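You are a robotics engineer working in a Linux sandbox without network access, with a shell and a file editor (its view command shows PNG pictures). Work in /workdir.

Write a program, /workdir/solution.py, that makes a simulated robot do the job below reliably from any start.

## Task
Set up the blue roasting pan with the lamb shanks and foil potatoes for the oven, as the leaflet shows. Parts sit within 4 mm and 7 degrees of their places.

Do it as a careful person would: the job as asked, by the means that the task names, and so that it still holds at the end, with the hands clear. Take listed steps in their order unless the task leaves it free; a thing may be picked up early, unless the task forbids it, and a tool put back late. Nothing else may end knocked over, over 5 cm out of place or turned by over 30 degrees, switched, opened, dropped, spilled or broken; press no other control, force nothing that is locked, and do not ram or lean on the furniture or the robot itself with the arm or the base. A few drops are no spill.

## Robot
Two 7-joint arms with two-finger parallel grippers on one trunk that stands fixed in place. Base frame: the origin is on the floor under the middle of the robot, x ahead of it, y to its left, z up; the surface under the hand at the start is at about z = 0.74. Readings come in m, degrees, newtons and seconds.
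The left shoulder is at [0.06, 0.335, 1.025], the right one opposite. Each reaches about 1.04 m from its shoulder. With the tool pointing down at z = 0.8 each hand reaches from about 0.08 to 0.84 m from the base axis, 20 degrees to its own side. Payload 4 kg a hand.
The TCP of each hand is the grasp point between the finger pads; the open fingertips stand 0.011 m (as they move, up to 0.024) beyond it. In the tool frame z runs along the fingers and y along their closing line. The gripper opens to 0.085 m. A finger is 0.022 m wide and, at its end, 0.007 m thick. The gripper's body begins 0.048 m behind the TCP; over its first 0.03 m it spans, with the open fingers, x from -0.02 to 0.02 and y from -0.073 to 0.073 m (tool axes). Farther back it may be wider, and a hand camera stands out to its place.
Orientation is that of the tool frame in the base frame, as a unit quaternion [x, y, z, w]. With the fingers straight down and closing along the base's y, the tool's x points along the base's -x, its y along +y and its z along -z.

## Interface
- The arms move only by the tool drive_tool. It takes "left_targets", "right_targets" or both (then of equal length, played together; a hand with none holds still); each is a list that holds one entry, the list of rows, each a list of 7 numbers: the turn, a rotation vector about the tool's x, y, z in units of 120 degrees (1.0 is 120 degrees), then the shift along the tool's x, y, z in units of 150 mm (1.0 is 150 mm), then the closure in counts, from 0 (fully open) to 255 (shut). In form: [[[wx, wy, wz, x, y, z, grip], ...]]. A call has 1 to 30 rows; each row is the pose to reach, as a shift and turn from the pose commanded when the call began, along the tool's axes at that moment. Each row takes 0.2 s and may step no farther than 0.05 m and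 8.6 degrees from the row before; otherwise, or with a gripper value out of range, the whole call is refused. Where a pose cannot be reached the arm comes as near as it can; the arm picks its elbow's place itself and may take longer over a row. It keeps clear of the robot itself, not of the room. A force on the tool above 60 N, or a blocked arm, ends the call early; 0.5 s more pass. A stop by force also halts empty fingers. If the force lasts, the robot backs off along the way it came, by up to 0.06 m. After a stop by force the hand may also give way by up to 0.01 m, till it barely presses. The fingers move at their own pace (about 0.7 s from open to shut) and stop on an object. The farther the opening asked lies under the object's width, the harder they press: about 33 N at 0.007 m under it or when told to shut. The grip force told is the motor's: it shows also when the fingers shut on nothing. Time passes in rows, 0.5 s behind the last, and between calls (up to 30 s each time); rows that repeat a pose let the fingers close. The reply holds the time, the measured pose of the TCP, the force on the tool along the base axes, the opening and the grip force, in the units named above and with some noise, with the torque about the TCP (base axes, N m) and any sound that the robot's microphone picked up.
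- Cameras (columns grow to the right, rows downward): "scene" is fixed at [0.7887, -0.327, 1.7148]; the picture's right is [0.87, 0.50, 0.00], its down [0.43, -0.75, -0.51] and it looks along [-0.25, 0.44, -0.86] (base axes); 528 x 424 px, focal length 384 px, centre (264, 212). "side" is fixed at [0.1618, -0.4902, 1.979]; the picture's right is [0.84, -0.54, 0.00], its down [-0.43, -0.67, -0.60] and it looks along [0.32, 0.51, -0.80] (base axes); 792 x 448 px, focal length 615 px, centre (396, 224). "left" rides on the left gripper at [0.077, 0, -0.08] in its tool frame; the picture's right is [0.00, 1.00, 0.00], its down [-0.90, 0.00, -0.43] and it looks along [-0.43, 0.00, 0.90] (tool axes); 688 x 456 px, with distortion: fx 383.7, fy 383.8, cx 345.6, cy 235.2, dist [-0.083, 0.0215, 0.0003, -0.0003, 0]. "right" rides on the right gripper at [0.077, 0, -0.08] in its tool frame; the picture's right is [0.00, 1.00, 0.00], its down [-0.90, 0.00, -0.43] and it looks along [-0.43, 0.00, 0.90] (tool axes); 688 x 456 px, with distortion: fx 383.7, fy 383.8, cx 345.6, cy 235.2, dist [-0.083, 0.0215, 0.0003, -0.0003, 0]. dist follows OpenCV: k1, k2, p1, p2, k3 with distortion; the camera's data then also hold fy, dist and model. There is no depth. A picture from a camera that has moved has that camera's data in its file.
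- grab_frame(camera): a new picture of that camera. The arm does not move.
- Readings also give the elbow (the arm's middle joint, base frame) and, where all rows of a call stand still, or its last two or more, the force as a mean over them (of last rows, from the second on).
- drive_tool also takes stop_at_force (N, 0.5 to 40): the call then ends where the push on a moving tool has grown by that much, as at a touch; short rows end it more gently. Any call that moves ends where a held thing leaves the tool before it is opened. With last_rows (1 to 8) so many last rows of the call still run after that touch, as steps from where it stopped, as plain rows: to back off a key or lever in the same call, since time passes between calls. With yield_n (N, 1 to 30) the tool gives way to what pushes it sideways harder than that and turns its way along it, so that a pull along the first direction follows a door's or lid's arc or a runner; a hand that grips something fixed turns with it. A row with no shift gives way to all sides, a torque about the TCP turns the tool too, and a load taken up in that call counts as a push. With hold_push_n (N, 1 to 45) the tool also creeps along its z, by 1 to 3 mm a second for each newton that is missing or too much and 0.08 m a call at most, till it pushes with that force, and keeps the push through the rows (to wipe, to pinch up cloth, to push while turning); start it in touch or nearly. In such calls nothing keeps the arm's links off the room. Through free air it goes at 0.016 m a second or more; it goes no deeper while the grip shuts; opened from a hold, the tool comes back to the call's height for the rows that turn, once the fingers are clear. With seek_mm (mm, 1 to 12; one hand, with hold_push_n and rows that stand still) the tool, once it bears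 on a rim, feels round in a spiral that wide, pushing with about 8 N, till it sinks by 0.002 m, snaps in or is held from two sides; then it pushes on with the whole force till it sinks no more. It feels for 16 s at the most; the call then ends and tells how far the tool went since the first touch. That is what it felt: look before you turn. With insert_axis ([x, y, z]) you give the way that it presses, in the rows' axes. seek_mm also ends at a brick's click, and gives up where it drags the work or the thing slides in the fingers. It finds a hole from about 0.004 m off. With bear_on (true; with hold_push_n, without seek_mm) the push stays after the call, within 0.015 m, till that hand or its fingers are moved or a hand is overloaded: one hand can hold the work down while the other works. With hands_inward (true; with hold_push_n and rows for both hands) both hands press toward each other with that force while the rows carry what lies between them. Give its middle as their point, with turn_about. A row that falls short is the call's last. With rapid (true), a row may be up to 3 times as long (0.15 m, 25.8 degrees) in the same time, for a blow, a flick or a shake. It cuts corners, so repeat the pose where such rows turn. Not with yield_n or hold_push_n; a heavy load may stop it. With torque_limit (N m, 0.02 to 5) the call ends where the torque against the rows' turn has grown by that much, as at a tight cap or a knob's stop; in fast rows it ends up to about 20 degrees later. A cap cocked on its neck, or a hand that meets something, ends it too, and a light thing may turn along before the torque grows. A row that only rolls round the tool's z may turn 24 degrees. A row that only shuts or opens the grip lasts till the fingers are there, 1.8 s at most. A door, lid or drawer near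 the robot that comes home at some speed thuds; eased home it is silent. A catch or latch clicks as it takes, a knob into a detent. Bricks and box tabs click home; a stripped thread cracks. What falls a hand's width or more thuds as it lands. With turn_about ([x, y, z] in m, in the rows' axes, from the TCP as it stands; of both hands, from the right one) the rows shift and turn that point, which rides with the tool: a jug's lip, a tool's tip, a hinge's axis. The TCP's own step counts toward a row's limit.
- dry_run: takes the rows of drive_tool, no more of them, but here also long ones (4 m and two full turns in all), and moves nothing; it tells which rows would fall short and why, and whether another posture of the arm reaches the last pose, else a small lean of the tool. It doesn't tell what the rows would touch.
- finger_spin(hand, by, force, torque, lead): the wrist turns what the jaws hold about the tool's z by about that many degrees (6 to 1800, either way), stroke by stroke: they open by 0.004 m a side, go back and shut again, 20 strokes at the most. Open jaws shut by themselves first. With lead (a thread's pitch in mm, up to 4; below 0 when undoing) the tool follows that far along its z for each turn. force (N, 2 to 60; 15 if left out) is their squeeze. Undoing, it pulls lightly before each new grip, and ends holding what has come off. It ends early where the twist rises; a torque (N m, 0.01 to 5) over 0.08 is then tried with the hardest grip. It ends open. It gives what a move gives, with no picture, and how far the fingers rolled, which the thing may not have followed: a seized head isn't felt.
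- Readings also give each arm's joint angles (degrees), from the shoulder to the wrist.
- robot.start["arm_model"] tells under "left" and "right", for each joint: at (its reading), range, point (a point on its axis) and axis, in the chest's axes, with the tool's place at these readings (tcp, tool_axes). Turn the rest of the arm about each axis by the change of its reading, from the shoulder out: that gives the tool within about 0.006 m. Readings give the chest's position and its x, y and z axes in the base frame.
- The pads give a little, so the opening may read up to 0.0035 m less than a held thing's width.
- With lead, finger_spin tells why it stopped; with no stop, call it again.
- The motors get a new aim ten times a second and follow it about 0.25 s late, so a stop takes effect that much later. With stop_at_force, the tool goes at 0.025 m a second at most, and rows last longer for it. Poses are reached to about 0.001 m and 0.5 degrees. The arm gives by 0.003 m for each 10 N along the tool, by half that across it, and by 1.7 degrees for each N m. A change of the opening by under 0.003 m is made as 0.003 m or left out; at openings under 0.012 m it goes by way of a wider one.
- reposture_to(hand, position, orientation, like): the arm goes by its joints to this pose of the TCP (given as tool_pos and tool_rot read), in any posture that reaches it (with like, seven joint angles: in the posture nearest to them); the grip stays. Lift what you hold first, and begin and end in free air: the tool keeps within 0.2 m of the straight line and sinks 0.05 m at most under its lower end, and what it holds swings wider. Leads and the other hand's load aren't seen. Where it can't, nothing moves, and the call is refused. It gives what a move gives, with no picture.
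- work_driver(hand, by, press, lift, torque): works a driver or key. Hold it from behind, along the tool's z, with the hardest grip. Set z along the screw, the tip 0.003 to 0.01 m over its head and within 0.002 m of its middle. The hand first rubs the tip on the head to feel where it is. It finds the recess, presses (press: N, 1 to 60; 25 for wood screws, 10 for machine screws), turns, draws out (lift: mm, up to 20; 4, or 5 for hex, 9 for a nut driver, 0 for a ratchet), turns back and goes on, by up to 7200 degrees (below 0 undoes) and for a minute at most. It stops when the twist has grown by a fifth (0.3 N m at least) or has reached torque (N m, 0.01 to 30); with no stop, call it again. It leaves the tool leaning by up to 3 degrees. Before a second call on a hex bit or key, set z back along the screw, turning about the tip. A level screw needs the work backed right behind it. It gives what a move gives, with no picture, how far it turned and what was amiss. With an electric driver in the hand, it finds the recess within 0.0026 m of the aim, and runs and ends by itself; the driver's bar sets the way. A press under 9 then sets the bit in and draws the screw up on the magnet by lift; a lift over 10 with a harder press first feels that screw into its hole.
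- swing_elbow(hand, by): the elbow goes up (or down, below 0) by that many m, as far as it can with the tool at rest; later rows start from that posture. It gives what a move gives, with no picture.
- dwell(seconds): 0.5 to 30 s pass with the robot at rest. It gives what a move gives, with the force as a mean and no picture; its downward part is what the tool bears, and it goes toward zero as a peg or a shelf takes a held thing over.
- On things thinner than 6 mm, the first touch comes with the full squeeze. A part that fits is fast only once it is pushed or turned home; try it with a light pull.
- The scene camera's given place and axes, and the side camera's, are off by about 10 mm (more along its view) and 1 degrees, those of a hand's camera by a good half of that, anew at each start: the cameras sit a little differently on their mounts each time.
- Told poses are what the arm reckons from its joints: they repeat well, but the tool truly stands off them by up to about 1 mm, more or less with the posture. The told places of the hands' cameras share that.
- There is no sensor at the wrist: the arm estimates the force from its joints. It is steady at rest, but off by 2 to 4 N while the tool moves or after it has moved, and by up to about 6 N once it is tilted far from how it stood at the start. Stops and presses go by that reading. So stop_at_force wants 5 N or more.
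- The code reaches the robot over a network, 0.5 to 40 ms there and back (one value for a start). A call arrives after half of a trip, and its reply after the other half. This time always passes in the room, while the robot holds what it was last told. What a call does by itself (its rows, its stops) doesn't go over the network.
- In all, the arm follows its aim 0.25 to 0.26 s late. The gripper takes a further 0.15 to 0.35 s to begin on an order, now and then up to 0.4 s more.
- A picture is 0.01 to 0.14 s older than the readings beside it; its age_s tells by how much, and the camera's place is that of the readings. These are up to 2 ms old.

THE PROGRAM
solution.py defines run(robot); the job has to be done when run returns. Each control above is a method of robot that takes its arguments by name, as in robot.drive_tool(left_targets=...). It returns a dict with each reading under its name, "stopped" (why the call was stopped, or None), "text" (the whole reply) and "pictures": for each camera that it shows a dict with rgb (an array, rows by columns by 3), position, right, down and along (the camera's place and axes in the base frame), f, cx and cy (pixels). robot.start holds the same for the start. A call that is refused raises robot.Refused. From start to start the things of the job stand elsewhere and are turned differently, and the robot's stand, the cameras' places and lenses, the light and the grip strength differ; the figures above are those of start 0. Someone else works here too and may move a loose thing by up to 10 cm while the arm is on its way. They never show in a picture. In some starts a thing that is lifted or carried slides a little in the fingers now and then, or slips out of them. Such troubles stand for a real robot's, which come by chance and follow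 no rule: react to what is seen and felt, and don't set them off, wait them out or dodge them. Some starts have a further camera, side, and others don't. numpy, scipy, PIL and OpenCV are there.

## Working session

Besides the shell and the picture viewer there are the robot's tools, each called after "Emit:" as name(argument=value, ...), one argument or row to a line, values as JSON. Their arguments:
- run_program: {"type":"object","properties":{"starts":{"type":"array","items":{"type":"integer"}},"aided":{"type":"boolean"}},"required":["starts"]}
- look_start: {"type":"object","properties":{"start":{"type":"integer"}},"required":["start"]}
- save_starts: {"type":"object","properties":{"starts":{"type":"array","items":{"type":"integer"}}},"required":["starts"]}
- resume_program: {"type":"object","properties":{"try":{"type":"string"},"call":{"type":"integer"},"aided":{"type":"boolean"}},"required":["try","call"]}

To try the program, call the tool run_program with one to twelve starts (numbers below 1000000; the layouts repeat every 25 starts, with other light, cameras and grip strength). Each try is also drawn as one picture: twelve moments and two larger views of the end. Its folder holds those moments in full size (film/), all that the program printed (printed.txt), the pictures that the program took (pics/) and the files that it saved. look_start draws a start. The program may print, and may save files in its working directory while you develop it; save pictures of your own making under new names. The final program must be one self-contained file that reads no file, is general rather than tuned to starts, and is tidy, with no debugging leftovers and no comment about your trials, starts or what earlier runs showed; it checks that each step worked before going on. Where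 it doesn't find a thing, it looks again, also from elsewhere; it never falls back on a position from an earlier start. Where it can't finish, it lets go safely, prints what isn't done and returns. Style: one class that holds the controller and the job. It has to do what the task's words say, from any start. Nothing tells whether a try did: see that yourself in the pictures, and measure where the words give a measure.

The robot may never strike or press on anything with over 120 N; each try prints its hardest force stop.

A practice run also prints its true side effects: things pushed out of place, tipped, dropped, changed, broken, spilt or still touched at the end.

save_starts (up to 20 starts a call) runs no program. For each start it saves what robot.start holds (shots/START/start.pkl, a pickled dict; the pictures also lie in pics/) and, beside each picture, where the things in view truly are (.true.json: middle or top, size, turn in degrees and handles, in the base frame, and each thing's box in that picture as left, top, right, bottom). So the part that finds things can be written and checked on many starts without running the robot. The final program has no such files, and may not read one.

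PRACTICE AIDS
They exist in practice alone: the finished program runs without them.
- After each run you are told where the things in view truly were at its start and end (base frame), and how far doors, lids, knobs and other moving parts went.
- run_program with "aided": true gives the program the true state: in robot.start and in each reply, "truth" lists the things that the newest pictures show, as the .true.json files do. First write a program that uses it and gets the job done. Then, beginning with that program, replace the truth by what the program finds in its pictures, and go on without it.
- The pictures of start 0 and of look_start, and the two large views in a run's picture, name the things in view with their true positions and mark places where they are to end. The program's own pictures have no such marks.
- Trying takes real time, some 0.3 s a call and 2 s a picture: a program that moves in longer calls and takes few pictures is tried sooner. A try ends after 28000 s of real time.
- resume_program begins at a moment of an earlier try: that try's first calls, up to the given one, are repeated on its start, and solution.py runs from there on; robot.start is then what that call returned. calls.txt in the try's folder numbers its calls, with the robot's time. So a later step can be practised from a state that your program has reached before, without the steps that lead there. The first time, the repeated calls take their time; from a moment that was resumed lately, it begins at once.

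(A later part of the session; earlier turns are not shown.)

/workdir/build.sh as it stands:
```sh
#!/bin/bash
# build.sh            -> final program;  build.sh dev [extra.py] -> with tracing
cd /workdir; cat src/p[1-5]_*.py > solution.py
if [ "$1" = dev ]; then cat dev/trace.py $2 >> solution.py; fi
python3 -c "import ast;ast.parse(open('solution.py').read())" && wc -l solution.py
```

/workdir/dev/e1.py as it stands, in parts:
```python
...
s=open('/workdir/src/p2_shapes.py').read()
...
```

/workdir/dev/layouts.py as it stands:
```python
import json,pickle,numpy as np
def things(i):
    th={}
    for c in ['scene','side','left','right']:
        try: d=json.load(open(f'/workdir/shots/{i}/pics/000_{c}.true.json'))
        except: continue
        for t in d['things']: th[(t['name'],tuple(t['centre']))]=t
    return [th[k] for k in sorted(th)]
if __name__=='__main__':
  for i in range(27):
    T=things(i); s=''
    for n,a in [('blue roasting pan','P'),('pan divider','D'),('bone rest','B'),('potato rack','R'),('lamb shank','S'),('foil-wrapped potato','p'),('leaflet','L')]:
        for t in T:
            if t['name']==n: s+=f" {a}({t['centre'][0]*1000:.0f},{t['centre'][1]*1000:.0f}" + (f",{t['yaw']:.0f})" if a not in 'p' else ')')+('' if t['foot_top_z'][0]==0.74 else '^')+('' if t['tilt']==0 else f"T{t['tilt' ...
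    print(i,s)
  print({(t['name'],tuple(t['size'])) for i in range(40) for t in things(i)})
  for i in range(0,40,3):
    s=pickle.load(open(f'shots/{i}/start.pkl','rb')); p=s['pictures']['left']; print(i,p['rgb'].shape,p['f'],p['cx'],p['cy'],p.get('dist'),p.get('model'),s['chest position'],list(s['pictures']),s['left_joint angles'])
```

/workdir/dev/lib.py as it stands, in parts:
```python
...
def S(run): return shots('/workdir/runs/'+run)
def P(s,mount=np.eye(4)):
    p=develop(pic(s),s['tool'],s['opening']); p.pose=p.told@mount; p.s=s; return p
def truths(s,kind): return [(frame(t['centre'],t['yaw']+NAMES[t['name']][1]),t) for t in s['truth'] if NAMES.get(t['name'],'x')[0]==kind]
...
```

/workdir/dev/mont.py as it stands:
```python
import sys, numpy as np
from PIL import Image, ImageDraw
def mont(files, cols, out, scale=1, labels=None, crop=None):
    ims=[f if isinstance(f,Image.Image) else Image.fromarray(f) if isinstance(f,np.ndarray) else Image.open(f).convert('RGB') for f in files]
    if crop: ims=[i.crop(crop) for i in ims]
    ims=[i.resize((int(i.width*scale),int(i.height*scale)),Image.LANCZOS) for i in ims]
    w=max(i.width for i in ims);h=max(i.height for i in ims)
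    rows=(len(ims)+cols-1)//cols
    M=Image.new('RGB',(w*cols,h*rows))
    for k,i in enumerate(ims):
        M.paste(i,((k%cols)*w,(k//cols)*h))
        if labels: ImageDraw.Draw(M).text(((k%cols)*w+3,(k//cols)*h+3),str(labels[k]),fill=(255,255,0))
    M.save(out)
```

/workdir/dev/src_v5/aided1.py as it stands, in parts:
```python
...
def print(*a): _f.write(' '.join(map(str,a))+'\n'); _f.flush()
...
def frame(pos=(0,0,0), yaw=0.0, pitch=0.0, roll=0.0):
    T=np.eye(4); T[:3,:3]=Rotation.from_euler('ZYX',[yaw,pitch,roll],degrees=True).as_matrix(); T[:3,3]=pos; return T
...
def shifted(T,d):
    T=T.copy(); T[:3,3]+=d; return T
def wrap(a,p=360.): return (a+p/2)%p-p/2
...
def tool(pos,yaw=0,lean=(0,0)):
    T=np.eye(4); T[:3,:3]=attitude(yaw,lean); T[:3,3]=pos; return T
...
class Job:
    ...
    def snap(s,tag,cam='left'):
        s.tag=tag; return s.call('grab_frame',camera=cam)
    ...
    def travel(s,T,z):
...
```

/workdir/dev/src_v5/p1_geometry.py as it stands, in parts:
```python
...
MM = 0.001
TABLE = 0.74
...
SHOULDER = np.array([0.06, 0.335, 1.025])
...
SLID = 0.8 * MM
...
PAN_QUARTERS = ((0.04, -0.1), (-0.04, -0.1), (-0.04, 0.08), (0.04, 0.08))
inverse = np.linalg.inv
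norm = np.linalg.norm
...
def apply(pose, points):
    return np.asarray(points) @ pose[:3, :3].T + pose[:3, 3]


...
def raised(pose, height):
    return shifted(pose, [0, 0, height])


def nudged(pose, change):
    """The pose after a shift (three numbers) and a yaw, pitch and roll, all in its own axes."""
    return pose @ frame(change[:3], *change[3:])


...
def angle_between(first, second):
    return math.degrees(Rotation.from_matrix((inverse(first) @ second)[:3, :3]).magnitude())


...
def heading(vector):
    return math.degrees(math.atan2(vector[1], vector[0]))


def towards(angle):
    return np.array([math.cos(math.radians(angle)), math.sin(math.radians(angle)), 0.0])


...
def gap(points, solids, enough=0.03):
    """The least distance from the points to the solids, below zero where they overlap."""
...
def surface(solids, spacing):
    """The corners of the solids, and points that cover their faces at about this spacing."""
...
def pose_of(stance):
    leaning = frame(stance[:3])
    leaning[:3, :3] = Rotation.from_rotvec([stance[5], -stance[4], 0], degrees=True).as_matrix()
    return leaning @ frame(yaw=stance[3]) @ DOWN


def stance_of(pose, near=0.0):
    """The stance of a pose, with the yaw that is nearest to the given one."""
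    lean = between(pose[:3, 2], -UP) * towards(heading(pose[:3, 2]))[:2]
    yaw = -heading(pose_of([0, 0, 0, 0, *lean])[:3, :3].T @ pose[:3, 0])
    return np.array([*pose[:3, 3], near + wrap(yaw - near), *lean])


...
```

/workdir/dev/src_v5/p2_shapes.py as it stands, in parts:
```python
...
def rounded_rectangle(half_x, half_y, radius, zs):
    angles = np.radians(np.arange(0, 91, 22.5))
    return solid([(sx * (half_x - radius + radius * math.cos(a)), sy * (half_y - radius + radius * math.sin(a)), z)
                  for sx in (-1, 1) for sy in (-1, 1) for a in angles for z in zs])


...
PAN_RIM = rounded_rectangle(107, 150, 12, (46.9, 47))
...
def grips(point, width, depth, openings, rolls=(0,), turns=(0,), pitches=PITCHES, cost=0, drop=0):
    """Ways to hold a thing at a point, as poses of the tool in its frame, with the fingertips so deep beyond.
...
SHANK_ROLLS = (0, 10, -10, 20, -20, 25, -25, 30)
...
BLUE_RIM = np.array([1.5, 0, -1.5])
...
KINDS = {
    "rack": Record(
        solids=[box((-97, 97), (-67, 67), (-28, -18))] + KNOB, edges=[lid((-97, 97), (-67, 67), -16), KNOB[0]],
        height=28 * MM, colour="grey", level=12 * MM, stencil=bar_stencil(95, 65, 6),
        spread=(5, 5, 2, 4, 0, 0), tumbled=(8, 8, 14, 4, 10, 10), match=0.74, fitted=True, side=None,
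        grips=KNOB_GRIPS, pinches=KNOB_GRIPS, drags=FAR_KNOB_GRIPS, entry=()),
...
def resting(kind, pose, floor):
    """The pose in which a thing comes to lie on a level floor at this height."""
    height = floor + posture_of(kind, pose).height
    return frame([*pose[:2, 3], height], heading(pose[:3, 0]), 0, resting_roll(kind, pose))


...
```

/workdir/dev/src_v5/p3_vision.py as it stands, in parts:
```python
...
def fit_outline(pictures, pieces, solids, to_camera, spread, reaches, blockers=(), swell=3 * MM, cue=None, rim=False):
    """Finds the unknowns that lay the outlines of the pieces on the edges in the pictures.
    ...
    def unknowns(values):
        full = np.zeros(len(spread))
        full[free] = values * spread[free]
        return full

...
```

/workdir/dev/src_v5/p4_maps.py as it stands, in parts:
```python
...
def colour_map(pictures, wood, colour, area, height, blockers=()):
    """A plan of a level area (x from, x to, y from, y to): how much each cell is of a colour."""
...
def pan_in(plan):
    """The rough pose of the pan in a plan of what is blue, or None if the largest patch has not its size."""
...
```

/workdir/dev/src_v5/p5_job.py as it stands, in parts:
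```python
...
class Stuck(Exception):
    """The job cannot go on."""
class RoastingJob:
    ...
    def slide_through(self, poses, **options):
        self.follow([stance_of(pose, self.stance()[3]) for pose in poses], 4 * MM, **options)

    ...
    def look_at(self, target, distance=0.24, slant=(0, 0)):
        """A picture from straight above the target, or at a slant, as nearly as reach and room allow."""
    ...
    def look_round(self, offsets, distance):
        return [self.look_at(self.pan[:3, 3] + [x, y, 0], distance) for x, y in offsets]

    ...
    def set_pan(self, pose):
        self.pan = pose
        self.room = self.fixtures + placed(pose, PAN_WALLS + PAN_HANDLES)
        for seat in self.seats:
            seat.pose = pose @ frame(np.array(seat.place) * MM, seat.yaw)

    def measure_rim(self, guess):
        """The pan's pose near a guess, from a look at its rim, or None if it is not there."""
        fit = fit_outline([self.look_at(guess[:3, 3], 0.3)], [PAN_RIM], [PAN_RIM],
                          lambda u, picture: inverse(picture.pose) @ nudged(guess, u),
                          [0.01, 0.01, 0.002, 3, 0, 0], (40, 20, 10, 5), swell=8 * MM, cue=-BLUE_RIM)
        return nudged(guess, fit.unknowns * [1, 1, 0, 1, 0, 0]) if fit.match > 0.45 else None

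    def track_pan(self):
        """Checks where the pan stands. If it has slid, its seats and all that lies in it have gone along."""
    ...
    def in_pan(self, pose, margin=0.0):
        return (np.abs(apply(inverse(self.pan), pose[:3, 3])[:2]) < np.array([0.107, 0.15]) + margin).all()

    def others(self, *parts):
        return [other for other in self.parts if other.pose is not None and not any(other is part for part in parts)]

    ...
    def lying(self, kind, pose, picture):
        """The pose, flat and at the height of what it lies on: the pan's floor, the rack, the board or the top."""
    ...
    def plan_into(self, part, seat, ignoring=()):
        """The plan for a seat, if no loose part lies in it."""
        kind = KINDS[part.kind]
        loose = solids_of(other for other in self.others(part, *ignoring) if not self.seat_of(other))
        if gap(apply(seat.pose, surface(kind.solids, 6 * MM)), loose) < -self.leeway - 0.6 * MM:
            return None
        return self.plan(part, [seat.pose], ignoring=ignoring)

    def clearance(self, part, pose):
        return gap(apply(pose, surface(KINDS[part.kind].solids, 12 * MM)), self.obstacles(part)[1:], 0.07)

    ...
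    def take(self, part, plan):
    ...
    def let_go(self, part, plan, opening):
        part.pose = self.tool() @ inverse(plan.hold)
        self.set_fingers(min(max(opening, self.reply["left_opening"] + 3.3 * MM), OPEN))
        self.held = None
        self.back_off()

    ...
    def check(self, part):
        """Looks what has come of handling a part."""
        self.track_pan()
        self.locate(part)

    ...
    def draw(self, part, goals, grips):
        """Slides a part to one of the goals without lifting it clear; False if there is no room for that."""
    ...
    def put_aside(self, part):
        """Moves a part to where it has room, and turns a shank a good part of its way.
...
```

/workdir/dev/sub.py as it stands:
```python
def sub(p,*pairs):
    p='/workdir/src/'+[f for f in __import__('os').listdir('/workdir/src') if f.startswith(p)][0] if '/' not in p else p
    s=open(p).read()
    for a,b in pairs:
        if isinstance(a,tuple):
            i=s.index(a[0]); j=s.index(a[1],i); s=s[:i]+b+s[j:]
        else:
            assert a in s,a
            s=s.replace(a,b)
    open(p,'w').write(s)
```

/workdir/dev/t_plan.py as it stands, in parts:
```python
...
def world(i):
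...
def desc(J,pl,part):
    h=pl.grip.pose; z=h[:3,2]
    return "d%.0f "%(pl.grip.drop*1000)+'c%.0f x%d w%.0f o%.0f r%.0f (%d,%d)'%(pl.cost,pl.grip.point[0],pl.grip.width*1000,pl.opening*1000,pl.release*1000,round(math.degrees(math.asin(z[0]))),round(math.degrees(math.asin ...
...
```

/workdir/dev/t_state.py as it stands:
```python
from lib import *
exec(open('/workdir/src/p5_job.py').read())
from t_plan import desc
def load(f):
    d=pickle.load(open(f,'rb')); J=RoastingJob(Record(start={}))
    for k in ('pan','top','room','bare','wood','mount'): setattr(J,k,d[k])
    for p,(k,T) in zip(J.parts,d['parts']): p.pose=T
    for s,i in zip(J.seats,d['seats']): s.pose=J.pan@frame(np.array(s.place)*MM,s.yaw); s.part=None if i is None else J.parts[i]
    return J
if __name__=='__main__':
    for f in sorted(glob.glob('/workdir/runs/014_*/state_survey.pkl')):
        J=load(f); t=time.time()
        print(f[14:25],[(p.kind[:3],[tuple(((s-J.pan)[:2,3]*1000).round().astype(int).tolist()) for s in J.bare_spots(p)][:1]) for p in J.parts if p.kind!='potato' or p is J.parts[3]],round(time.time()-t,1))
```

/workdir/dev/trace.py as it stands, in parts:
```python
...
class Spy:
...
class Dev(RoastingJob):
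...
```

```bash
cd /workdir/dev; cat > t_rim2.py <<'E'
from t_state import *
import os
runs=[r for r in sorted(os.listdir('/workdir/runs')) if r[:3] in('026','028','031')]
R=[]
for r in runs:
    mount,pan,wood=pickle.load(open('/workdir/runs/%s/cal.pkl'%r,'rb')); sh=S(r)
    ks=[i for i,s in enumerate(sh) if 'measure_pan' in s['tag']][-4:]
    T=[t for s in sh[:8] for t in truths(s,'pan')]
    if not T: continue
    T=T[0][0]
    ps=[P(sh[k],mount) for k in ks]; row=[(pan-T)[:2,3]*1000,[wrap(heading(pan[:3,0])-heading(T[:3,0]),180)]]
    for sel in ([0],[0,1,2],[1,2]):
        f=fit_outline([ps[i] for i in sel],[PAN_RIM],[PAN_RIM],lambda u,p: inverse(p.pose)@nudged(pan,u),[.01,.01,.002,3,0,0],(40,20,10,5),swell=8*MM,cue=-BLUE_RIM)
        Q=nudged(pan,f.unknowns*[1,1,0,1,0,0])
        row+=[(Q-T)[:2,3]*1000,[wrap(heading(Q[:3,0])-heading(T[:3,0]),180)],[norm(apply(Q,PAN_RIM.corners)-apply(pan,PAN_RIM.corners),axis=1).max()*1000]]
    R.append(np.concatenate(row)); print(r,R[-1])
print(np.mean(R,0)); print(np.std(R,0))
E
timeout 500 python3 t_rim2.py
```

```text
026_start305 [ 0.51  0.02 -0.21  0.3  -0.23 -0.18  0.44  0.43 -1.21 -0.18  1.31  0.45 -1.32 -0.18  1.41]
026_start306 [-0.38  0.5  -0.32 -0.82  0.35 -0.33  0.5  -0.38  0.47 -0.38  0.21 -0.11  1.43 -0.39  1.13]
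026_start308 [-0.22  1.46  0.47 -0.4   1.26  0.48  0.32 -0.38  0.34  0.45  1.17 -0.43  0.21  0.42  1.37]
026_start309 [-1.12 -0.    0.32 -1.14  0.06  0.36  0.18 -1.08  0.13  0.27  0.29 -1.1  -0.47  0.26  0.6 ]
026_start312 [-0.38  0.52  0.28 -0.45  0.05  0.32  0.59 -0.43  1.46  0.23  1.04 -0.45  1.75  0.23  1.31]
026_start314 [-0.53  0.62  0.05 -0.57  1.21  0.08  0.65 -0.67  1.14  0.01  0.64 -0.78 -0.17  0.01  0.91]
026_start316 [-0.38  0.4   0.39 -0.63  0.45  0.49  0.54 -0.58  1.38  0.36  1.09 -0.59  1.53  0.31  1.36]
026_start317 [-0.5   0.29  0.27 -0.52  0.19  0.24  0.18 -0.53  1.06  0.2   0.94 -0.56  1.29  0.22  1.11]
026_start319 [-0.26 -0.01  0.11 -0.45  0.17  0.11  0.27 -0.42 -1.01  0.1   1.04 -0.44 -1.24  0.07  1.33]
026_start320 [-0.05 -0.24 -0.39 -0.32 -0.45 -0.36  0.43 -0.11  0.6  -0.42  0.92 -0.05  0.7  -0.47  1.1 ]
026_start322 [0.82 0.62 0.3  0.7  0.36 0.29 0.3  0.75 1.4  0.29 0.8  0.72 1.61 0.3  1.01]
026_start323 [-0.02  0.08 -0.26 -0.14  0.06 -0.28  0.2  -0.12  0.61 -0.29  0.61 -0.15  1.08 -0.3   1.1 ]
028_start308 [-0.07  1.3   0.48 -0.36  1.18  0.52  0.44 -0.21  0.2   0.47  1.1  -0.19  0.01  0.44  1.37]
028_start314 [-0.54  0.36  0.37 -0.61  0.5   0.41  0.28 -0.74  0.78  0.29  0.69 -0.84  1.16  0.25  1.17]
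028_start316 [-0.22 -0.08  0.26 -0.49  0.16  0.28  0.42 -0.28  1.    0.19  1.23 -0.19  1.14  0.14  1.47]
028_start319 [-0.31  0.06  0.08 -0.5   0.08  0.15  0.39 -0.47 -0.98  0.07  1.07 -0.48 -1.26  0.02  1.46]
028_start405 [ 0.4  -1.03  0.13  0.23 -1.09  0.21  0.42  0.29  0.09  0.07  1.25  0.3   0.12  0.01  1.42]
028_start409 [-0.8   0.09  0.43 -0.81 -0.06  0.52  0.4  -0.82 -0.62  0.43  0.72 -0.86 -0.74  0.4   0.89]
028_start411 [ 0.08  0.06 -0.09 -0.03  0.78 -0.14  0.84  0.    0.2  -0.13  0.27 -0.06 -0.98 -0.05  1.13]
028_start414 [ 0.19 -0.07  0.19 -0.03 -0.3   0.2   0.35  0.07  0.93  0.14  1.11  0.11  1.03  0.14  1.22]
028_start416 [-0.01 -0.23  0.37 -0.05 -0.14  0.49  0.47 -0.02  0.99  0.33  1.31 -0.03  1.18  0.26  1.64]
028_start422 [-0.62 -0.28  0.05 -0.72 -0.5   0.11  0.39 -0.71 -1.01  0.08  0.8  -0.73 -1.12  0.07  0.89]
028_start423 [-0.5  -0.36  0.07 -0.58 -0.79  0.12  0.56 -0.54 -1.31  0.08  0.95 -0.56 -1.41  0.05  1.1 ]
028_start424 [-0.77  0.26 -0.08 -0.87 -0.01 -0.07  0.32 -0.69  1.14 -0.16  1.07 -0.62  1.49 -0.14  1.36]
031_start119 [-0.07  0.31  0.09 -0.27  0.1   0.07  0.36 -0.16  1.15  0.03  0.96 -0.15  1.3   0.04  1.08]
031_start213 [-0.23  0.25  0.31 -0.46  0.5   0.36  0.49 -0.32  1.14  0.34  0.95 -0.31  1.16  0.26  1.02]
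031_start316 [-0.38 -0.14  0.05 -0.69  0.17  0.07  0.47 -0.42  1.07  0.03  1.25 -0.33  1.12 -0.02  1.4 ]
031_start323 [-0.2  -0.03 -0.1  -0.3  -0.31 -0.11  0.29 -0.33 -0.67 -0.12  0.69 -0.38 -1.04 -0.14  1.12]
031_start409 [-0.78  0.1   0.66 -0.76 -0.14  0.75  0.47 -0.8  -0.64  0.65  0.77 -0.84 -0.76  0.61  0.98]
031_start416 [ 0.11  0.1   0.39  0.24  0.37  0.46  0.52  0.05  0.91  0.34  0.92 -0.07  1.12  0.31  1.23]
031_start422 [-0.67 -0.56  0.06 -0.7  -0.67  0.1   0.25 -0.81 -1.26  0.09  0.79 -0.89 -1.37  0.08  0.9 ]
031_start424 [-0.09  0.34 -0.31 -0.48  0.2  -0.36  0.56 -0.21  1.32 -0.37  1.13 -0.08  1.65 -0.31  1.31]
[-0.25  0.15  0.14 -0.4   0.11  0.17  0.42 -0.33  0.34  0.11  0.91 -0.33  0.32  0.09  1.18]
[0.4  0.46 0.26 0.38 0.53 0.28 0.14 0.39 0.9  0.26 0.29 0.4  1.11 0.25 0.22]
```

```bash
cd /workdir/dev; cat > t_rim3.py <<'E'
from t_state import *
import os
from multiprocessing import Pool
runs=[r for r in sorted(os.listdir('/workdir/runs')) if r[:3] in('031',)]
D=[]
for r in runs:
    mount,pan,wood=pickle.load(open('/workdir/runs/%s/cal.pkl'%r,'rb')); sh=S(r)
    for s in sh:
        if 'measure_rim' in s['tag']: D.append((r,P(s,mount),pan))
print(len(D))
def go(a):
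    hx,hy,rad,z=a
    rim=rounded_rectangle(hx,hy,rad,(z-.1,z)); R=[]
    for r,p,pan in D:
        f=fit_outline([p],[rim],[rim],lambda u,pic_: inverse(pic_.pose)@nudged(pan,u),[.01,.01,.002,3,0,0],(40,20,10,5),swell=8*MM,cue=-BLUE_RIM)
        Q=nudged(pan,f.unknowns*[1,1,0,1,0,0])
        R.append([*f.unknowns[:3]*1000,f.unknowns[3],f.match,norm(apply(Q,rim.corners)-apply(pan,rim.corners),axis=1).max()*1000])
    R=np.array(R)
    return a,np.mean(R,0),np.std(R,0),np.percentile(R[:,-1],[50,90,97,100])
with Pool(os.cpu_count()) as p:
    for o in p.imap(go,[(107,150,12,47),(107,149,12,47),(107,151,12,47),(107,149.5,12,47),(106.5,149,12,47),(107,148,12,47),(107,149,8,47),(107,149,16,47)]): print(*o)
E
nproc; timeout 560 python3 t_rim3.py
```

```text
2
97
(107, 150, 12, 47) [-0.15  0.05 -0.35  0.02  0.73  0.57] [0.42 0.33 0.58 0.05 0.01 0.38] [0.47 0.97 1.61 2.1 ]
(107, 149, 12, 47) [-0.08  0.12 -0.78  0.02  0.67  1.91] [0.42 1.79 0.55 0.05 0.01 0.31] [1.91 2.34 2.5  2.76]
(107, 151, 12, 47) [-0.08  0.01 -0.93  0.02  0.76  0.55] [0.42 0.32 0.6  0.05 0.01 0.37] [0.47 0.94 1.51 2.05]
(107, 149.5, 12, 47) [-0.11  0.2  -0.62  0.02  0.68  1.16] [0.42 1.04 0.45 0.05 0.01 0.44] [1.17 1.73 1.89 2.36]
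(106.5, 149, 12, 47) [-0.12  0.13  0.74  0.02  0.7   0.79] [0.43 0.62 0.52 0.05 0.01 0.4 ] [0.7  1.3  1.65 2.09]
(107, 148, 12, 47) [-0.08 -0.14 -0.79  0.02  0.66  2.82] [0.42 2.72 0.55 0.05 0.01 0.34] [2.85 3.22 3.36 3.77]
(107, 149, 8, 47) [-0.08  0.09 -0.81  0.02  0.66  2.17] [0.42 2.96 0.56 0.05 0.01 2.16] [ 1.98  2.36  2.55 23.05]
(107, 149, 16, 47) [-0.06  0.1  -0.75  0.02  0.66  2.02] [0.42 1.9  0.55 0.05 0.01 0.33] [2.04 2.4  2.62 2.94]
```

```bash
cd /workdir/dev; sed -i 's/for o in p.imap(go,\[.*\]): print/for o in p.imap(go,[(107,150.5,12,47),(107.5,150.5,12,47),(108,151,12,47),(106.5,150.5,12,47)]): print/; s/    return a,np.mean/    if a==(107,150.5,12,47): [print(D[i][0],D[i][1].s["n"],R[i],D[i][1].s["tool"][:3,3]*1000) for i in np.flatnonzero(R[:,-1]>0.85)]\n    return a,np.mean/' t_rim3.py; timeout 560 python3 t_rim3.py; grep -h "rim\|SLID" ../runs/031_start213/dev.txt ../runs/031_start424/dev.txt | cut -c1-120
```

```text
97
(107, 150.5, 12, 47) [-0.12  0.02 -0.59  0.02  0.76  0.55] [0.42 0.32 0.6  0.05 0.01 0.38] [0.46 0.94 1.56 2.09]
(107.5, 150.5, 12, 47) [-0.17  0.09 -1.49  0.02  0.71  0.64] [0.42 0.4  0.56 0.05 0.01 0.38] [0.55 1.03 1.65 2.14]
(108, 151, 12, 47) [-0.16  0.15 -2.76  0.02  0.69  0.85] [0.42 0.69 0.5  0.05 0.01 0.41] [0.79 1.4  1.69 2.14]
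(106.5, 150.5, 12, 47) [-0.05 -0.    0.11  0.02  0.76  0.55] [0.42 0.33 0.6  0.05 0.01 0.37] [0.47 0.94 1.48 2.01]
 41 t=89     rim [-1.8  0. ] 0.09 TRUE-off [ 2.1 -0.3 21. ] -0 tilt 0
 41 t=89 PAN-SLID [-1.8  0. ] 0.09 TRUE-off [ 2.1 -0.3 21. ] -0 tilt 0
 58 t=122     rim [ 0.6 -0.2] 0.03 TRUE-off [ 1.4 -0.1 21. ] -0 tilt 0
 75 t=150     rim [ 1.  -0.4] -0.01 TRUE-off [ 1.1  0.1 21. ] -0 tilt 0
 75 t=150 PAN-SLID [ 1.  -0.4] -0.01 TRUE-off [ 1.1  0.1 21. ] -0 tilt 0
 93 t=182     rim [0.3 0.2] 0.04 TRUE-off [ 0.8 -0.1 21. ] -0 tilt 0
109 t=205     rim [0.7 0.1] -0.01 TRUE-off [ 0.4  0.  21. ] -0 tilt 0
128 t=235     rim [0.1 0.1] -0.01 TRUE-off [ 0.9  0.1 21. ] -0 tilt 0
139 t=250     rim [0.  0.6] -0.01 TRUE-off [ 1.  -0.5 21. ] -0 tilt 0
157 t=279     rim [-0.1  1.2] 0.12 TRUE-off [ 1.2 -1.1 21. ] -1 tilt 0
157 t=279 PAN-SLID [-0.1  1.2] 0.12 TRUE-off [ 1.2 -1.1 21. ] -1 tilt 0
175 t=311     rim [ 0.2 -1.2] -0.16 TRUE-off [ 1.  0. 21.] -0 tilt 0
175 t=311 PAN-SLID [ 0.2 -1.2] -0.16 TRUE-off [ 1.  0. 21.] -0 tilt 0
193 t=340     rim [0.7 0.2] -0.04 TRUE-off [ 0.3 -0.2 21. ] -0 tilt 0
193 t=340 PAN-SLID [0.7 0.2] -0.04 TRUE-off [ 0.3 -0.2 21. ] -0 tilt 0
197 t=343     rim [-0.6 -0.7] 0.14 TRUE-off [ 0.9  0.5 21. ] -0 tilt 0
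197 t=343 PAN-SLID [-0.6 -0.7] 0.14 TRUE-off [ 0.9  0.5 21. ] -0 tilt 0
 41 t=87     rim [0.  0.8] 0.04 TRUE-off [ 0.1 -1.2 21. ] 0 tilt 0
 41 t=87 PAN-SLID [0.  0.8] 0.04 TRUE-off [ 0.1 -1.2 21. ] 0 tilt 0
 58 t=119     rim [0.6 0. ] -0.00 TRUE-off [-0.5 -1.2 21. ] 0 tilt 0
 66 t=128     rim [ 0.6 -1.3] -0.06 TRUE-off [-0.5  0.1 21. ] 0 tilt 0
 66 t=128 PAN-SLID [ 0.6 -1.3] -0.06 TRUE-off [-0.5  0.1 21. ] 0 tilt 0
 83 t=154     rim [-0.3  0.5] 0.03 TRUE-off [-0.2 -0.4 21. ] 0 tilt 0
101 t=185     rim [-0.5  0.7] 0.02 TRUE-off [-0.1 -0.6 21. ] 0 tilt 0
101 t=185 PAN-SLID [-0.5  0.7] 0.02 TRUE-off [-0.1 -0.6 21. ] 0 tilt 0
119 t=215     rim [-0.1  0.1] -0.04 TRUE-off [ 0.1 -0.7 21. ] 0 tilt 0
130 t=229     rim [0.2 0.1] 0.01 TRUE-off [-0.3 -0.6 21. ] 0 tilt 0
148 t=260     rim [-0.   0.3] 0.01 TRUE-off [-0.  -0.9 21. ] 0 tilt 0
167 t=290     rim [0.  0.2] 0.02 TRUE-off [-0.1 -0.7 21. ] 0 tilt 0
178 t=307     rim [-0.1 -0.1] -0.03 TRUE-off [-0.  -0.4 21. ] 0 tilt 0
196 t=337     rim [-0.2  0.2] -0.00 TRUE-off [ 0.1 -0.8 21. ] 0 tilt 0
214 t=364     rim [0.1 0. ] -0.02 TRUE-off [-0.1 -0.6 21. ] 0 tilt 0
218 t=367     rim [1.4 0.2] -0.07 TRUE-off [-1.5 -0.7 21. ] 0 tilt 0
218 t=367 PAN-SLID [1.4 0.2] -0.07 TRUE-off [-1.5 -0.7 21. ] 0 tilt 0
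```

```bash
cd /workdir/dev; cat > t_rim4.py <<'E'
from t_state import *
import os
for r in ('031_start213','031_start424'):
    mount,pan,wood=pickle.load(open('/workdir/runs/%s/cal.pkl'%r,'rb')); sh=S(r)
    for s in sh:
        if 'measure_rim' in s['tag']:
            p=P(s,mount); j=pic(s)
            f=fit_outline([p],[PAN_RIM],[PAN_RIM],lambda u,pic_: inverse(pic_.pose)@nudged(pan,u),[.01,.01,.002,3,0,0],(40,20,10,5),swell=8*MM,cue=-BLUE_RIM)
            Rc=np.array([j['right'],j['down'],j['along']]).T
            print(s['n'],f.unknowns[:3]*1000,apply(inverse(s['tool']),j['position'])*1000,Rotation.from_matrix(s['tool'][:3,:3].T@Rc).as_euler('xyz',degrees=True),j.get('age_s'),stance_of(s['tool'])[3:])
print({k:v for k,v in j.items() if k!='rgb'})
E
python3 t_rim4.py
```

```text
41 [-1.84  0.05 -0.4 ] [ 75.03   0.2  -73.02] [-25.43  -0.08  89.89] 0.126 [-1.64 25.18 -0.36]
58 [-1.2  -0.17 -0.02] [ 75.39   0.18 -72.85] [-25.46  -0.03  89.96] 0.125 [-1.88 25.17 -0.76]
75 [-0.82 -0.38 -0.1 ] [ 75.3    0.34 -73.06] [-25.49  -0.07  89.95] 0.127 [-2.   24.95 -0.43]
93 [-0.52 -0.14  0.42] [ 75.13  -0.29 -72.56] [-25.44  -0.04  89.93] 0.12 [-2.11 25.28 -0.58]
109 [-0.14 -0.28  0.36] [ 75.48   0.03 -73.  ] [-25.38  -0.05  89.96] 0.12 [-2.   25.06 -0.44]
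128 [-0.71 -0.31  0.28] [ 75.28   0.33 -72.86] [-25.46  -0.04  89.87] 0.133 [-1.64 25.05 -1.05]
139 [-0.8   0.26  0.3 ] [ 75.24   0.46 -72.96] [-25.51  -0.04  90.  ] 0.105 [-1.64 24.94 -0.94]
157 [-0.95  0.87 -0.09] [ 74.97  -0.66 -72.69] [-25.5   -0.01  89.97] 0.105 [-2.11 24.58 -0.8 ]
175 [-0.77 -0.29  0.16] [ 75.05  -0.46 -72.83] [-25.55   0.01  89.84] 0.132 [-2.   24.94 -0.9 ]
193 [-0.05 -0.1   0.23] [ 75.2    0.03 -72.97] [-25.5   -0.02  89.96] 0.112 [-1.64 24.81 -0.59]
197 [-0.65 -0.78 -0.06] [ 74.8   -0.36 -72.36] [-25.51  -0.04  89.95] 0.128 [-2.11 24.69 -1.26]
41 [ 0.02  0.82 -1.85] [ 78.    -0.36 -79.4 ] [-25.49  -0.12  90.06] 0.082 [-1.64 24.95 -0.47]
58 [ 0.63  0.84 -1.21] [ 78.2   -0.53 -79.34] [-25.53  -0.03  90.04] 0.081 [-2.   25.06 -0.67]
66 [ 0.63 -0.49 -1.68] [ 77.49  -0.42 -79.38] [-25.49  -0.01  89.99] 0.063 [-1.99 24.7  -0.66]
83 [ 0.34  0.05 -1.32] [ 78.01  -0.34 -78.96] [-25.53  -0.1   90.11] 0.065 [-1.88 24.94 -0.87]
101 [ 0.16  0.22 -1.83] [ 78.15  -0.09 -79.23] [-25.53  -0.06  90.04] 0.068 [-1.76 24.95 -0.5 ]
119 [ 0.01  0.32 -1.46] [ 78.13  -0.21 -79.23] [-25.56  -0.01  90.04] 0.085 [-1.53 24.94 -1.03]
130 [ 0.37  0.28 -1.84] [ 77.95  -0.   -79.05] [-25.47  -0.11  90.01] 0.088 [-1.53 25.17 -1.03]
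148 [ 0.11  0.53 -1.68] [ 78.13   0.02 -79.43] [-25.55  -0.05  90.05] 0.071 [-1.41 25.28 -1.  ]
167 [ 0.17  0.37 -1.71] [ 78.04  -0.51 -79.27] [-25.54  -0.01  90.07] 0.091 [-1.76 24.95 -0.73]
178 [ 0.1   0.09 -1.33] [ 78.17   0.04 -78.8 ] [-25.51  -0.07  90.02] 0.067 [-1.41 25.06 -0.65]
196 [-0.02  0.42 -1.53] [ 78.15  -0.21 -78.98] [-25.5    0.01  90.09] 0.078 [-1.76 25.28 -0.85]
214 [ 0.22  0.21 -1.37] [ 77.82   0.3  -79.21] [-25.53  -0.09  90.11] 0.082 [-1.64 25.17 -0.94]
218 [ 1.58  0.4  -1.51] [ 78.13  -0.18 -78.86] [-25.49  -0.09  90.05] 0.081 [-1.52 24.7  -0.68]
{'position': [0.7354, 0.3166, 1.0441], 'right': [-0.0269, -0.9997, -0.0015], 'down': [-0.9996, 0.0269, 0.0137], 'along': [-0.0136, 0.0018, -0.9999], 'f': 383.7, 'cx': 345.6, 'cy': 235.2, 'fy': 383.8, 'dist': [-0.083, 0.0215, 0.0003, -0.0003, 0], 'model': 'radial', 'age_s': 0.081}
```

```bash
cd /workdir/dev; cat x_cap.py; tail -5 ../runs/031_start213/calls.txt; tail -3 ../runs/031_start213/dev.txt
```

```text
def run(robot):
    job = Dev(Spy(robot)); job.opening = 0
    top = job.tool()
    def tr(): return [(t['name'][:9],t['centre'],t['yaw'],t['tilt']) for t in job.robot.truth if (t['name']=='lamb shank' and t['centre'][1]>0.6) or 'board' in t['name']], job.reply['left_opening']
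    print(tr(), [t for t in job.robot.truth if 'board' in t['name']])
    for h in (0.005,0.015,0.03,0.05):
        job.move(raised(top,h)); print(h,tr())
    job.move(shifted(top,[0,-0.05,0.05])); print(tr())
    job.move(shifted(top,[0,-0.05,0.01]),stop_at_force=8); print(tr())
    job.set_fingers(0.034); job.back_off(); print(tr())
198 343.8 s drive_tool
199 343.9 s grab_frame
200 345.3 s drive_tool
201 345.4 s grab_frame
202 347.7 s drive_tool
201 t=345     refresh divider8 1 [ 0.8  0.7 21.5] 0.2 m0.93 TRUE-off [ 1.1 -1.2  0.5] -0 tilt 0
FINAL div(1,-1) res(-1,0) rac(1,-0) sha(-2,-2) sha(0,-1) pot(1,1) pot(1,-2) pot(-1,1) pot(-0,-1)
END t 347.7 calls 202 pics 52 open 0 tries [1, 1, 1, 1, 1, 2, 1, 1, 1]
```

```bash
cd /workdir/dev; cat > x_settle.py <<'E'

def run(robot):
    job = Dev(Spy(robot))
    job.mount = np.array(MOUNT); job.set_pan(np.array(PANP))
    def rim(p):
        f = fit_outline([p], [PAN_RIM], [PAN_RIM], lambda u, picture: inverse(picture.pose) @ nudged(job.pan, u), [0.01, 0.01, 0.002, 3, 0, 0], (40, 20, 10, 5), swell=8 * MM, cue=-BLUE_RIM)
        return (f.unknowns[:3] * 1000).round(2).tolist()
    for dx, dy, yaw, lean in ((0, 0, 0, 0), (0.05, -0.1, 60, 0), (-0.05, 0.1, -60, 10), (-0.2, 0.2, 0, 0), (0, 0, 0, 0), (0.05, -0.1, 60, 0), (-0.05, 0.1, -60, 10), (-0.2, -0.2, 0, 0)):
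        job.travel(pose_of([job.pan[0, 3] + dx, job.pan[1, 3] + dy, 0.88, yaw, lean, 0]))
        a = job.look_at(job.pan[:3, 3], 0.3); t0 = job.tool()
        b = job.snap()
        job.reply = job.robot.dwell(seconds=0.5); c = job.snap(); t1 = job.tool()
        job.reply = job.robot.dwell(seconds=0.5); d = job.snap()
        print(rim(a), rim(b), rim(c), rim(d), ((t1 - t0)[:3, 3] * 1000).round(2), round(angle_between(t0, t1), 2))
E
python3 - <<'E'
import pickle
m,p,w=pickle.load(open('/workdir/runs/031_start213/cal.pkl','rb'))
s=open('x_settle.py').read()
open('x_settle.py','w').write('\nMOUNT=%r\nPANP=%r\n'%(m.tolist(),p.tolist())+s)
E
cd ..; ./build.sh dev dev/x_settle.py
```

```text
1630 solution.py
```

Emit:
resume_program(
  try="031_start213",
  call=42,
)

```text
start 213: the program ran to its end; ended at 152 s after 64 calls; force stops 0; side effects: none; picture: runs/032_start213/film.png
truly, at the start (base frame, m): pan divider middle [0.397, 0.325, 0.762], turned 72.0 degrees; bone rest middle [0.373, 0.599, 0.761], turned 136.0 degrees; potato rack middle [0.88, 0.046, 0.768], turned -88.0 degrees; lamb shank middle [0.669, 0.677, 0.779], turned 2.0 degrees; lamb shank middle [0.697, 0.565, 0.779], turned 0.0 degrees; foil-wrapped potato middle [0.55, 0.078, 0.764], turned -123.0 degrees; foil-wrapped potato middle [0.581, -0.074, 0.764], turned -84.0 degrees; foil-wrapped potato middle [0.44, 0.224, 0.764], turned 37.0 degrees; foil-wrapped potato middle [0.679, -0.076, 0.764], turned 8.0 degrees; flame ring middle [0.58, -0.22, 0.746], turned -90.0 degrees; blue roasting pan middle [0.68, 0.315, 0.766], turned -90.0 degrees; gas knob middle [0.513, -0.31, 0.752], turned -90.0 degrees
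truly, at the end (base frame, m): pan divider middle [0.681, 0.314, 0.767], turned 90.0 degrees; bone rest middle [0.373, 0.599, 0.761], turned 136.0 degrees; potato rack middle [0.88, 0.046, 0.768], turned -88.0 degrees; lamb shank middle [0.669, 0.677, 0.779], turned 2.0 degrees; lamb shank middle [0.697, 0.565, 0.779], turned 0.0 degrees; foil-wrapped potato middle [0.55, 0.078, 0.764], turned -123.0 degrees; foil-wrapped potato middle [0.581, -0.074, 0.764], turned -84.0 degrees; foil-wrapped potato middle [0.44, 0.224, 0.764], turned 37.0 degrees; foil-wrapped potato middle [0.679, -0.076, 0.764], turned 8.0 degrees; blue roasting pan middle [0.68, 0.315, 0.766], turned -90.0 degrees; leaflet middle [0.932, 0.36, 0.873], turned -90.0 degrees; red meat board middle [0.694, 0.611, 0.745], turned -87.0 degrees; inner crown middle [0.513, -0.497, 0.748], turned -90.0 degrees; flame cap middle [0.508, -0.583, 0.747], turned -90.0 degrees
[-0.87, 0.04, -0.4] [-0.84, -0.08, -0.25] [-0.97, -0.46, 0.31] [-1.04, -0.35, 0.29] [-0.9 -0.4  0. ] 0.16
[-0.98, -0.41, -0.13] [-0.85, -0.47, 0.04] [-0.82, -0.23, 0.15] [-0.81, -0.24, 0.15] [ 0.  -0.1 -0.1] 0.11
[-0.53, 0.66, -0.09] [-0.68, -0.05, 0.02] [-0.83, -0.28, 0.05] [-0.82, -0.29, 0.06] [-0.1 -0.1 -0.3] 0.23
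[-1.04, -0.03, 0.53] [-0.68, -0.19, 0.15] [-0.63, -0.24, 0.06] [-0.61, -0.2, 0.03] [ 0.   0.2 -0.1] 0.0
[-0.78, -0.38, 0.05] [-0.8, -0.2, 0.03] [-0.83, -0.27, -0.01] [-0.86, -0.3, -0.0] [0.  0.1 0.1] 0.0
[-1.05, -0.31, -0.15] [-0.87, -0.51, 0.05] [-0.68, -0.47, 0.08] [-0.69, -0.49, 0.01] [ 0.2 -0.1 -0.2] 0.49
[-0.56, -0.13, -0.01] [-0.52, -0.01, 0.13] [-0.73, -0.16, 0.01] [-0.72, -0.15, -0.01] [ 0.3  0.1 -0.4] 0.28
[-0.8, -0.34, 0.1] [-0.78, -0.36, 0.08] [-0.74, -0.35, 0.09] [-0.76, -0.33, 0.07] [ 0.1 -0.1  0.4] 0.16
```

```bash
cd /workdir/dev; python3 - <<'E'
from sub import sub
sub('p1',("CARRY = 0.08\n","CARRY = 0.08\nHOP = 15 * MM\n"))
sub('p2',("PAN_RIM = rounded_rectangle(107, 150, 12, (46.9, 47))","PAN_RIM = rounded_rectangle(106.5, 150.5, 12, (46.9, 47))"),
('''        + grips((-4, 0, 0), 52, 1, (56,), SHANK_ROLLS, (0, 180), cost=120)
        + grips((41, 0, 0), 18.5, 7, (34, 26), (0, 20, -20, 30, -30, 40, -40), (0, 180), (0, -15, 15), cost=110),
''','''        + grips((-4, 0, 0), 52, 1, (56,), SHANK_ROLLS, (0, 180), cost=120),
'''),
('''cost=x + 4)],
        drags=(), entry=()),''','''cost=x + 4)],
        hops=grips((44.5, 0, 0), 17.5, 7, (34, 26), (0, 20, -20, 30, -30, 40, -40, 50, -50), (0, 180)), entry=()),'''),
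("drags=","hops="),
("pinches: ways to slide it home within the pan; drags: ways to draw it over the top where it cannot be lifted;",
 "pinches: ways to slide it home within the pan; hops: ways to move it a little where it cannot be carried off;"))
sub('p5',
('''    def snap(self):
''','''    def snap(self):
        self.reply = self.robot.dwell(seconds=0.5)
'''),
("self.wood = self.pan = self.top","self.wood = self.pan = self.rim = self.top"),
('''        self.overview = pictures[-5:]
        return True
''','''        self.overview = pictures[-5:]
        self.rim = self.measure_rim(self.pan)
        return self.rim is not None
'''),
(("    def track_pan(self):","    def measure_room"),'''    def track_pan(self):
        """Checks where the pan stands. If it has slid, its seats and all that lies in it have gone along."""
        rim = self.measure_rim(self.rim)
        if rim is None:
            pictures = self.look_round(PAN_QUARTERS, 0.4)
            rough = pan_in(colour_map(pictures, self.wood, "blue", self.top.area, TABLE + 0.045))
            if rough is not None:
                rim = self.measure_rim(min(rough, rough @ frame(yaw=180), key=lambda pose: norm(pose - self.pan)))
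        if rim is None:
            raise Stuck("the pan is not to be seen")
        if norm(apply(rim, PAN_RIM.corners) - apply(self.rim, PAN_RIM.corners), axis=1).max() > SLID:
            slide, self.rim = rim @ inverse(self.rim), rim
            for part in self.others():
                if self.in_pan(part.pose):
                    part.pose = slide @ part.pose
            self.set_pan(slide @ self.pan)

'''),
(("    def draw(self, part","    def nudge"),'''    def draw(self, part, goals, grips, lift=1.5 * MM):
        """Moves a part to one of the goals, lifting it only a little; False if there is no room for that."""
        plan = self.plan(part, goals, grips)
        if plan is None:
            return False
        if self.take(part, plan):
            way = [raised(plan.pick, lift), raised(plan.place, lift), raised(plan.place, 0.5 * MM)]
            self.slide_through(way, stop_at_force=20)
            self.let_go(part, plan, plan.release)
        self.check(part)
        return True

'''),
("One that cannot be lifted is drawn to where it has more room, or is nearer.","One that cannot be carried off makes a short hop to where it has more room, or is nearer."),
(("        if not KINDS[part.kind].drags","    def stand_up"),'''        if not KINDS[part.kind].hops or self.in_pan(part.pose):
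            return False
        ways = [[self.lying(part.kind, shifted(part.pose, distance * towards(angle)), part.picture)
                 for distance in (0.02, 0.045)] for angle in range(-180, 180, 45)]
        goals = [way[-1] for way in ways if min(self.clearance(part, pose) for pose in way) > -2 * MM]
        goals.sort(key=lambda goal: 0.4 * norm(goal[:3, 3] - SHOULDER) - self.clearance(part, goal))
        return any(self.draw(part, [goal], KINDS[part.kind].hops, HOP) for goal in goals[:3])

'''))
E
grep -n "drags\|hops" ../src/p*.py
cat > t_hop.py <<'E'
from t_plan import *
import itertools
def run(a):
    i,dx,yaw,off=a
    J=world(i); x,y=J.pan[:2,3]
    for p in J.parts: p.pose=None
    p=J.parts[1]; p.pose=frame([x+dx,y+0.421-0.031-off,TABLE+0.029],yaw)
    g=gap(apply(p.pose,surface(KINDS['shank'].solids,12*MM)),J.room[1:]); 
    if g<0: p.pose=shifted(p.pose,[0,g-0.001,0])
    J.lying=lambda kind,pose,picture: resting(KINDS[kind],pose,TABLE)
    seat=J.seats[4]; o=[]
    J.draw=lambda part,goals,grips,lift=0: (lambda pl: pl and (o.append('hop '+desc(J,pl,part)+' %s'%((pl.goal-part.pose)[:2,3]*1000).round()),setattr(part,'pose',pl.goal),True)[2])(J.plan(part,goals,grips))
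    J.transfer=lambda part,pl:(o.append('aside '+desc(J,pl,part)),setattr(part,'pose',pl.goal))
    for k in range(5):
        pl=J.plan_into(p,seat)
        if pl: o.append('IN '+desc(J,pl,p)); break
        if not J.put_aside(p): o.append('STUCK'); break
    return a,round(x,2),round(y,2),' | '.join(o)
from multiprocessing import Pool
with Pool(2) as P_:
    for r in P_.imap(run,itertools.product((9,13),(-0.3,-0.1,0.05,0.12,0.2),(0,180,25,-155),(0,))): print(*r,flush=True)
E
timeout 560 python3 t_hop.py
```

```text
../src/p2_shapes.py:162:# pinches: ways to slide it home within the pan; hops: ways to move it a little where it cannot be carried off;
../src/p2_shapes.py:169:        grips=KNOB_GRIPS, pinches=KNOB_GRIPS, hops=FAR_KNOB_GRIPS, entry=()),
../src/p2_shapes.py:181:        hops=grips((44.5, 0, 0), 17.5, 7, (34, 26), (0, 20, -20, 30, -30, 40, -40, 50, -50), (0, 180)), entry=()),
../src/p2_shapes.py:192:        hops=(), entry=()),
../src/p2_shapes.py:199:        pinches=(), hops=(), entry=()),
../src/p2_shapes.py:206:        + foot_grips(DIVIDER_FOOT, (0, -35, 35)), pinches=(), hops=(), entry=END_FIRST),
../src/p5_job.py:640:        if not KINDS[part.kind].hops or self.in_pan(part.pose):
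../src/p5_job.py:646:        return any(self.draw(part, [goal], KINDS[part.kind].hops, HOP) for goal in goals[:3])
(9, -0.3, 0, 0) 0.68 0.46 hop d0 c40 x44 w18 o34 r34 (0,30) [  0. -45.] | IN d0 c16 x-24 w56 o74 r74 (0,0)
(9, -0.3, 180, 0) 0.68 0.46 hop d0 c41 x44 w18 o34 r34 (0,-30) [  0. -45.] | IN d0 c20 x-24 w56 o74 r74 (0,0)
(9, -0.3, 25, 0) 0.68 0.46 IN d0 c32 x-24 w56 o74 r74 (10,25)
(9, -0.3, -155, 0) 0.68 0.46 aside d0 c41 x-24 w56 o74 r74 (-20,-23) | IN d0 c12 x-24 w56 o74 r74 (0,0)
(9, -0.1, 0, 0) 0.68 0.46 hop d0 c39 x44 w18 o34 r34 (0,30) [  0. -45.] | IN d0 c15 x-24 w56 o74 r74 (0,0)
(9, -0.1, 180, 0) 0.68 0.46 hop d0 c40 x44 w18 o34 r34 (0,-30) [  0. -45.] | IN d0 c21 x-24 w56 o74 r74 (0,-10)
(9, -0.1, 25, 0) 0.68 0.46 IN d0 c31 x-24 w56 o74 r74 (10,25)
(9, -0.1, -155, 0) 0.68 0.46 aside d0 c47 x-14 w55 o72 r72 (-30,-17) | IN d0 c11 x-24 w56 o74 r74 (0,0)
(9, 0.05, 0, 0) 0.68 0.46 hop d0 c53 x44 w18 o26 r34 (20,28) [-32. -32.] | IN d0 c24 x-24 w56 o74 r74 (0,20)
(9, 0.05, 180, 0) 0.68 0.46 hop d0 c39 x44 w18 o34 r34 (0,-30) [-32. -32.] | aside d0 c33 x-24 w56 o74 r74 (-10,-20) | IN d0 c8 x-24 w56 o74 r74 (0,0)
(9, 0.05, 25, 0) 0.68 0.46 IN d0 c32 x-24 w56 o74 r74 (20,19)
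(9, 0.05, -155, 0) 0.68 0.46 aside d0 c46 x-14 w55 o72 r72 (-30,-17) | IN d0 c11 x-24 w56 o74 r74 (0,0)
(9, 0.12, 0, 0) 0.68 0.46 IN d0 c42 x-24 w56 o74 r74 (20,23)
(9, 0.12, 180, 0) 0.68 0.46 aside d0 c58 x-14 w55 o72 r72 (-30,-21) | IN d0 c11 x-24 w56 o74 r74 (0,0)
(9, 0.12, 25, 0) 0.68 0.46 IN d0 c35 x-24 w56 o74 r74 (30,17)
(9, 0.12, -155, 0) 0.68 0.46 aside d0 c205 x-4 w52 o56 r56 (-30,-17) | IN d0 c11 x-24 w56 o74 r74 (0,0)
(9, 0.2, 0, 0) 0.68 0.46 STUCK
(9, 0.2, 180, 0) 0.68 0.46 STUCK
(9, 0.2, 25, 0) 0.68 0.46 STUCK
(9, 0.2, -155, 0) 0.68 0.46 STUCK
(13, -0.3, 0, 0) 0.68 0.32 hop d0 c39 x44 w18 o34 r34 (0,30) [  0. -45.] | IN d0 c15 x-24 w56 o74 r74 (0,0)
(13, -0.3, 180, 0) 0.68 0.32 hop d0 c40 x44 w18 o34 r34 (0,-30) [  0. -45.] | IN d0 c19 x-24 w56 o74 r74 (0,0)
(13, -0.3, 25, 0) 0.68 0.32 IN d0 c30 x-24 w56 o74 r74 (10,25)
(13, -0.3, -155, 0) 0.68 0.32 aside d0 c48 x-14 w55 o72 r72 (-20,-19) | IN d0 c11 x-24 w56 o74 r74 (0,0)
(13, -0.1, 0, 0) 0.68 0.32 hop d0 c38 x44 w18 o34 r34 (0,30) [  0. -45.] | IN d0 c14 x-24 w56 o74 r74 (0,0)
(13, -0.1, 180, 0) 0.68 0.32 hop d0 c38 x44 w18 o34 r34 (0,-30) [  0. -45.] | aside d0 c20 x-24 w56 o74 r74 (0,0) | IN d0 c8 x-24 w56 o74 r74 (0,0)
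(13, -0.1, 25, 0) 0.68 0.32 IN d0 c30 x-24 w56 o74 r74 (10,25)
(13, -0.1, -155, 0) 0.68 0.32 aside d0 c47 x-14 w55 o72 r72 (-30,-17) | IN d0 c10 x-24 w56 o74 r74 (0,0)
(13, 0.05, 0, 0) 0.68 0.32 hop d0 c45 x44 w18 o26 r34 (10,29) [-32. -32.] | IN d0 c22 x-24 w56 o74 r74 (0,20)
(13, 0.05, 180, 0) 0.68 0.32 hop d0 c38 x44 w18 o34 r34 (0,-30) [-32. -32.] | aside d0 c28 x-24 w56 o74 r74 (0,-20) | IN d0 c8 x-24 w56 o74 r74 (0,0)
(13, 0.05, 25, 0) 0.68 0.32 IN d0 c29 x-24 w56 o74 r74 (10,25)
(13, 0.05, -155, 0) 0.68 0.32 aside d0 c46 x-14 w55 o72 r72 (-30,-17) | IN d0 c10 x-24 w56 o74 r74 (0,0)
(13, 0.12, 0, 0) 0.68 0.32 IN d0 c32 x-24 w56 o74 r74 (10,25)
(13, 0.12, 180, 0) 0.68 0.32 aside d0 c218 x-4 w52 o56 r56 (-10,-25) | IN d0 c8 x-24 w56 o74 r74 (0,0)
(13, 0.12, 25, 0) 0.68 0.32 IN d0 c31 x-24 w56 o74 r74 (20,19)
(13, 0.12, -155, 0) 0.68 0.32 aside d0 c79 x-14 w55 o58 r72 (-30,-9) | IN d0 c10 x-24 w56 o74 r74 (0,0)
(13, 0.2, 0, 0) 0.68 0.32 STUCK
(13, 0.2, 180, 0) 0.68 0.32 STUCK
(13, 0.2, 25, 0) 0.68 0.32 STUCK
(13, 0.2, -155, 0) 0.68 0.32 STUCK
```

```bash
cd /workdir/dev; python3 - <<'E'
import json,glob,numpy as np
from PIL import Image
from mont import mont
from layouts import things
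for i in range(25):
    T=things(i); b=[t for t in T if t['name']=='blue roasting pan']; l=[t for t in T if t['name']=='leaflet']
    if b and l: print(i,b[0]['centre'][:2],(np.array(l[0]['centre'])-b[0]['centre']).round(3),l[0]['size'],l[0]['yaw'],l[0]['tilt'])
mont([np.array(Image.open(f'/workdir/shots/{i}/pics/000_scene.png').convert('RGB')) for i in (9,16,3,22)]+[np.array(Image.open(f'/workdir/shots/{i}/pics/000_side.png').convert('RGB').crop((200,0,728,424))) for i in (0,)],3,'../view/a.png',1.0)
E
```

```text
0 [0.68, 0.315] [0.255 0.035 0.107] [0.42, 0.193, 0.265] -92.0 0
7 [0.68, 0.415] [0.244 0.107 0.107] [0.42, 0.193, 0.265] -89.0 0
21 [0.68, 0.365] [0.25  0.164 0.107] [0.42, 0.193, 0.265] -92.0 0
```

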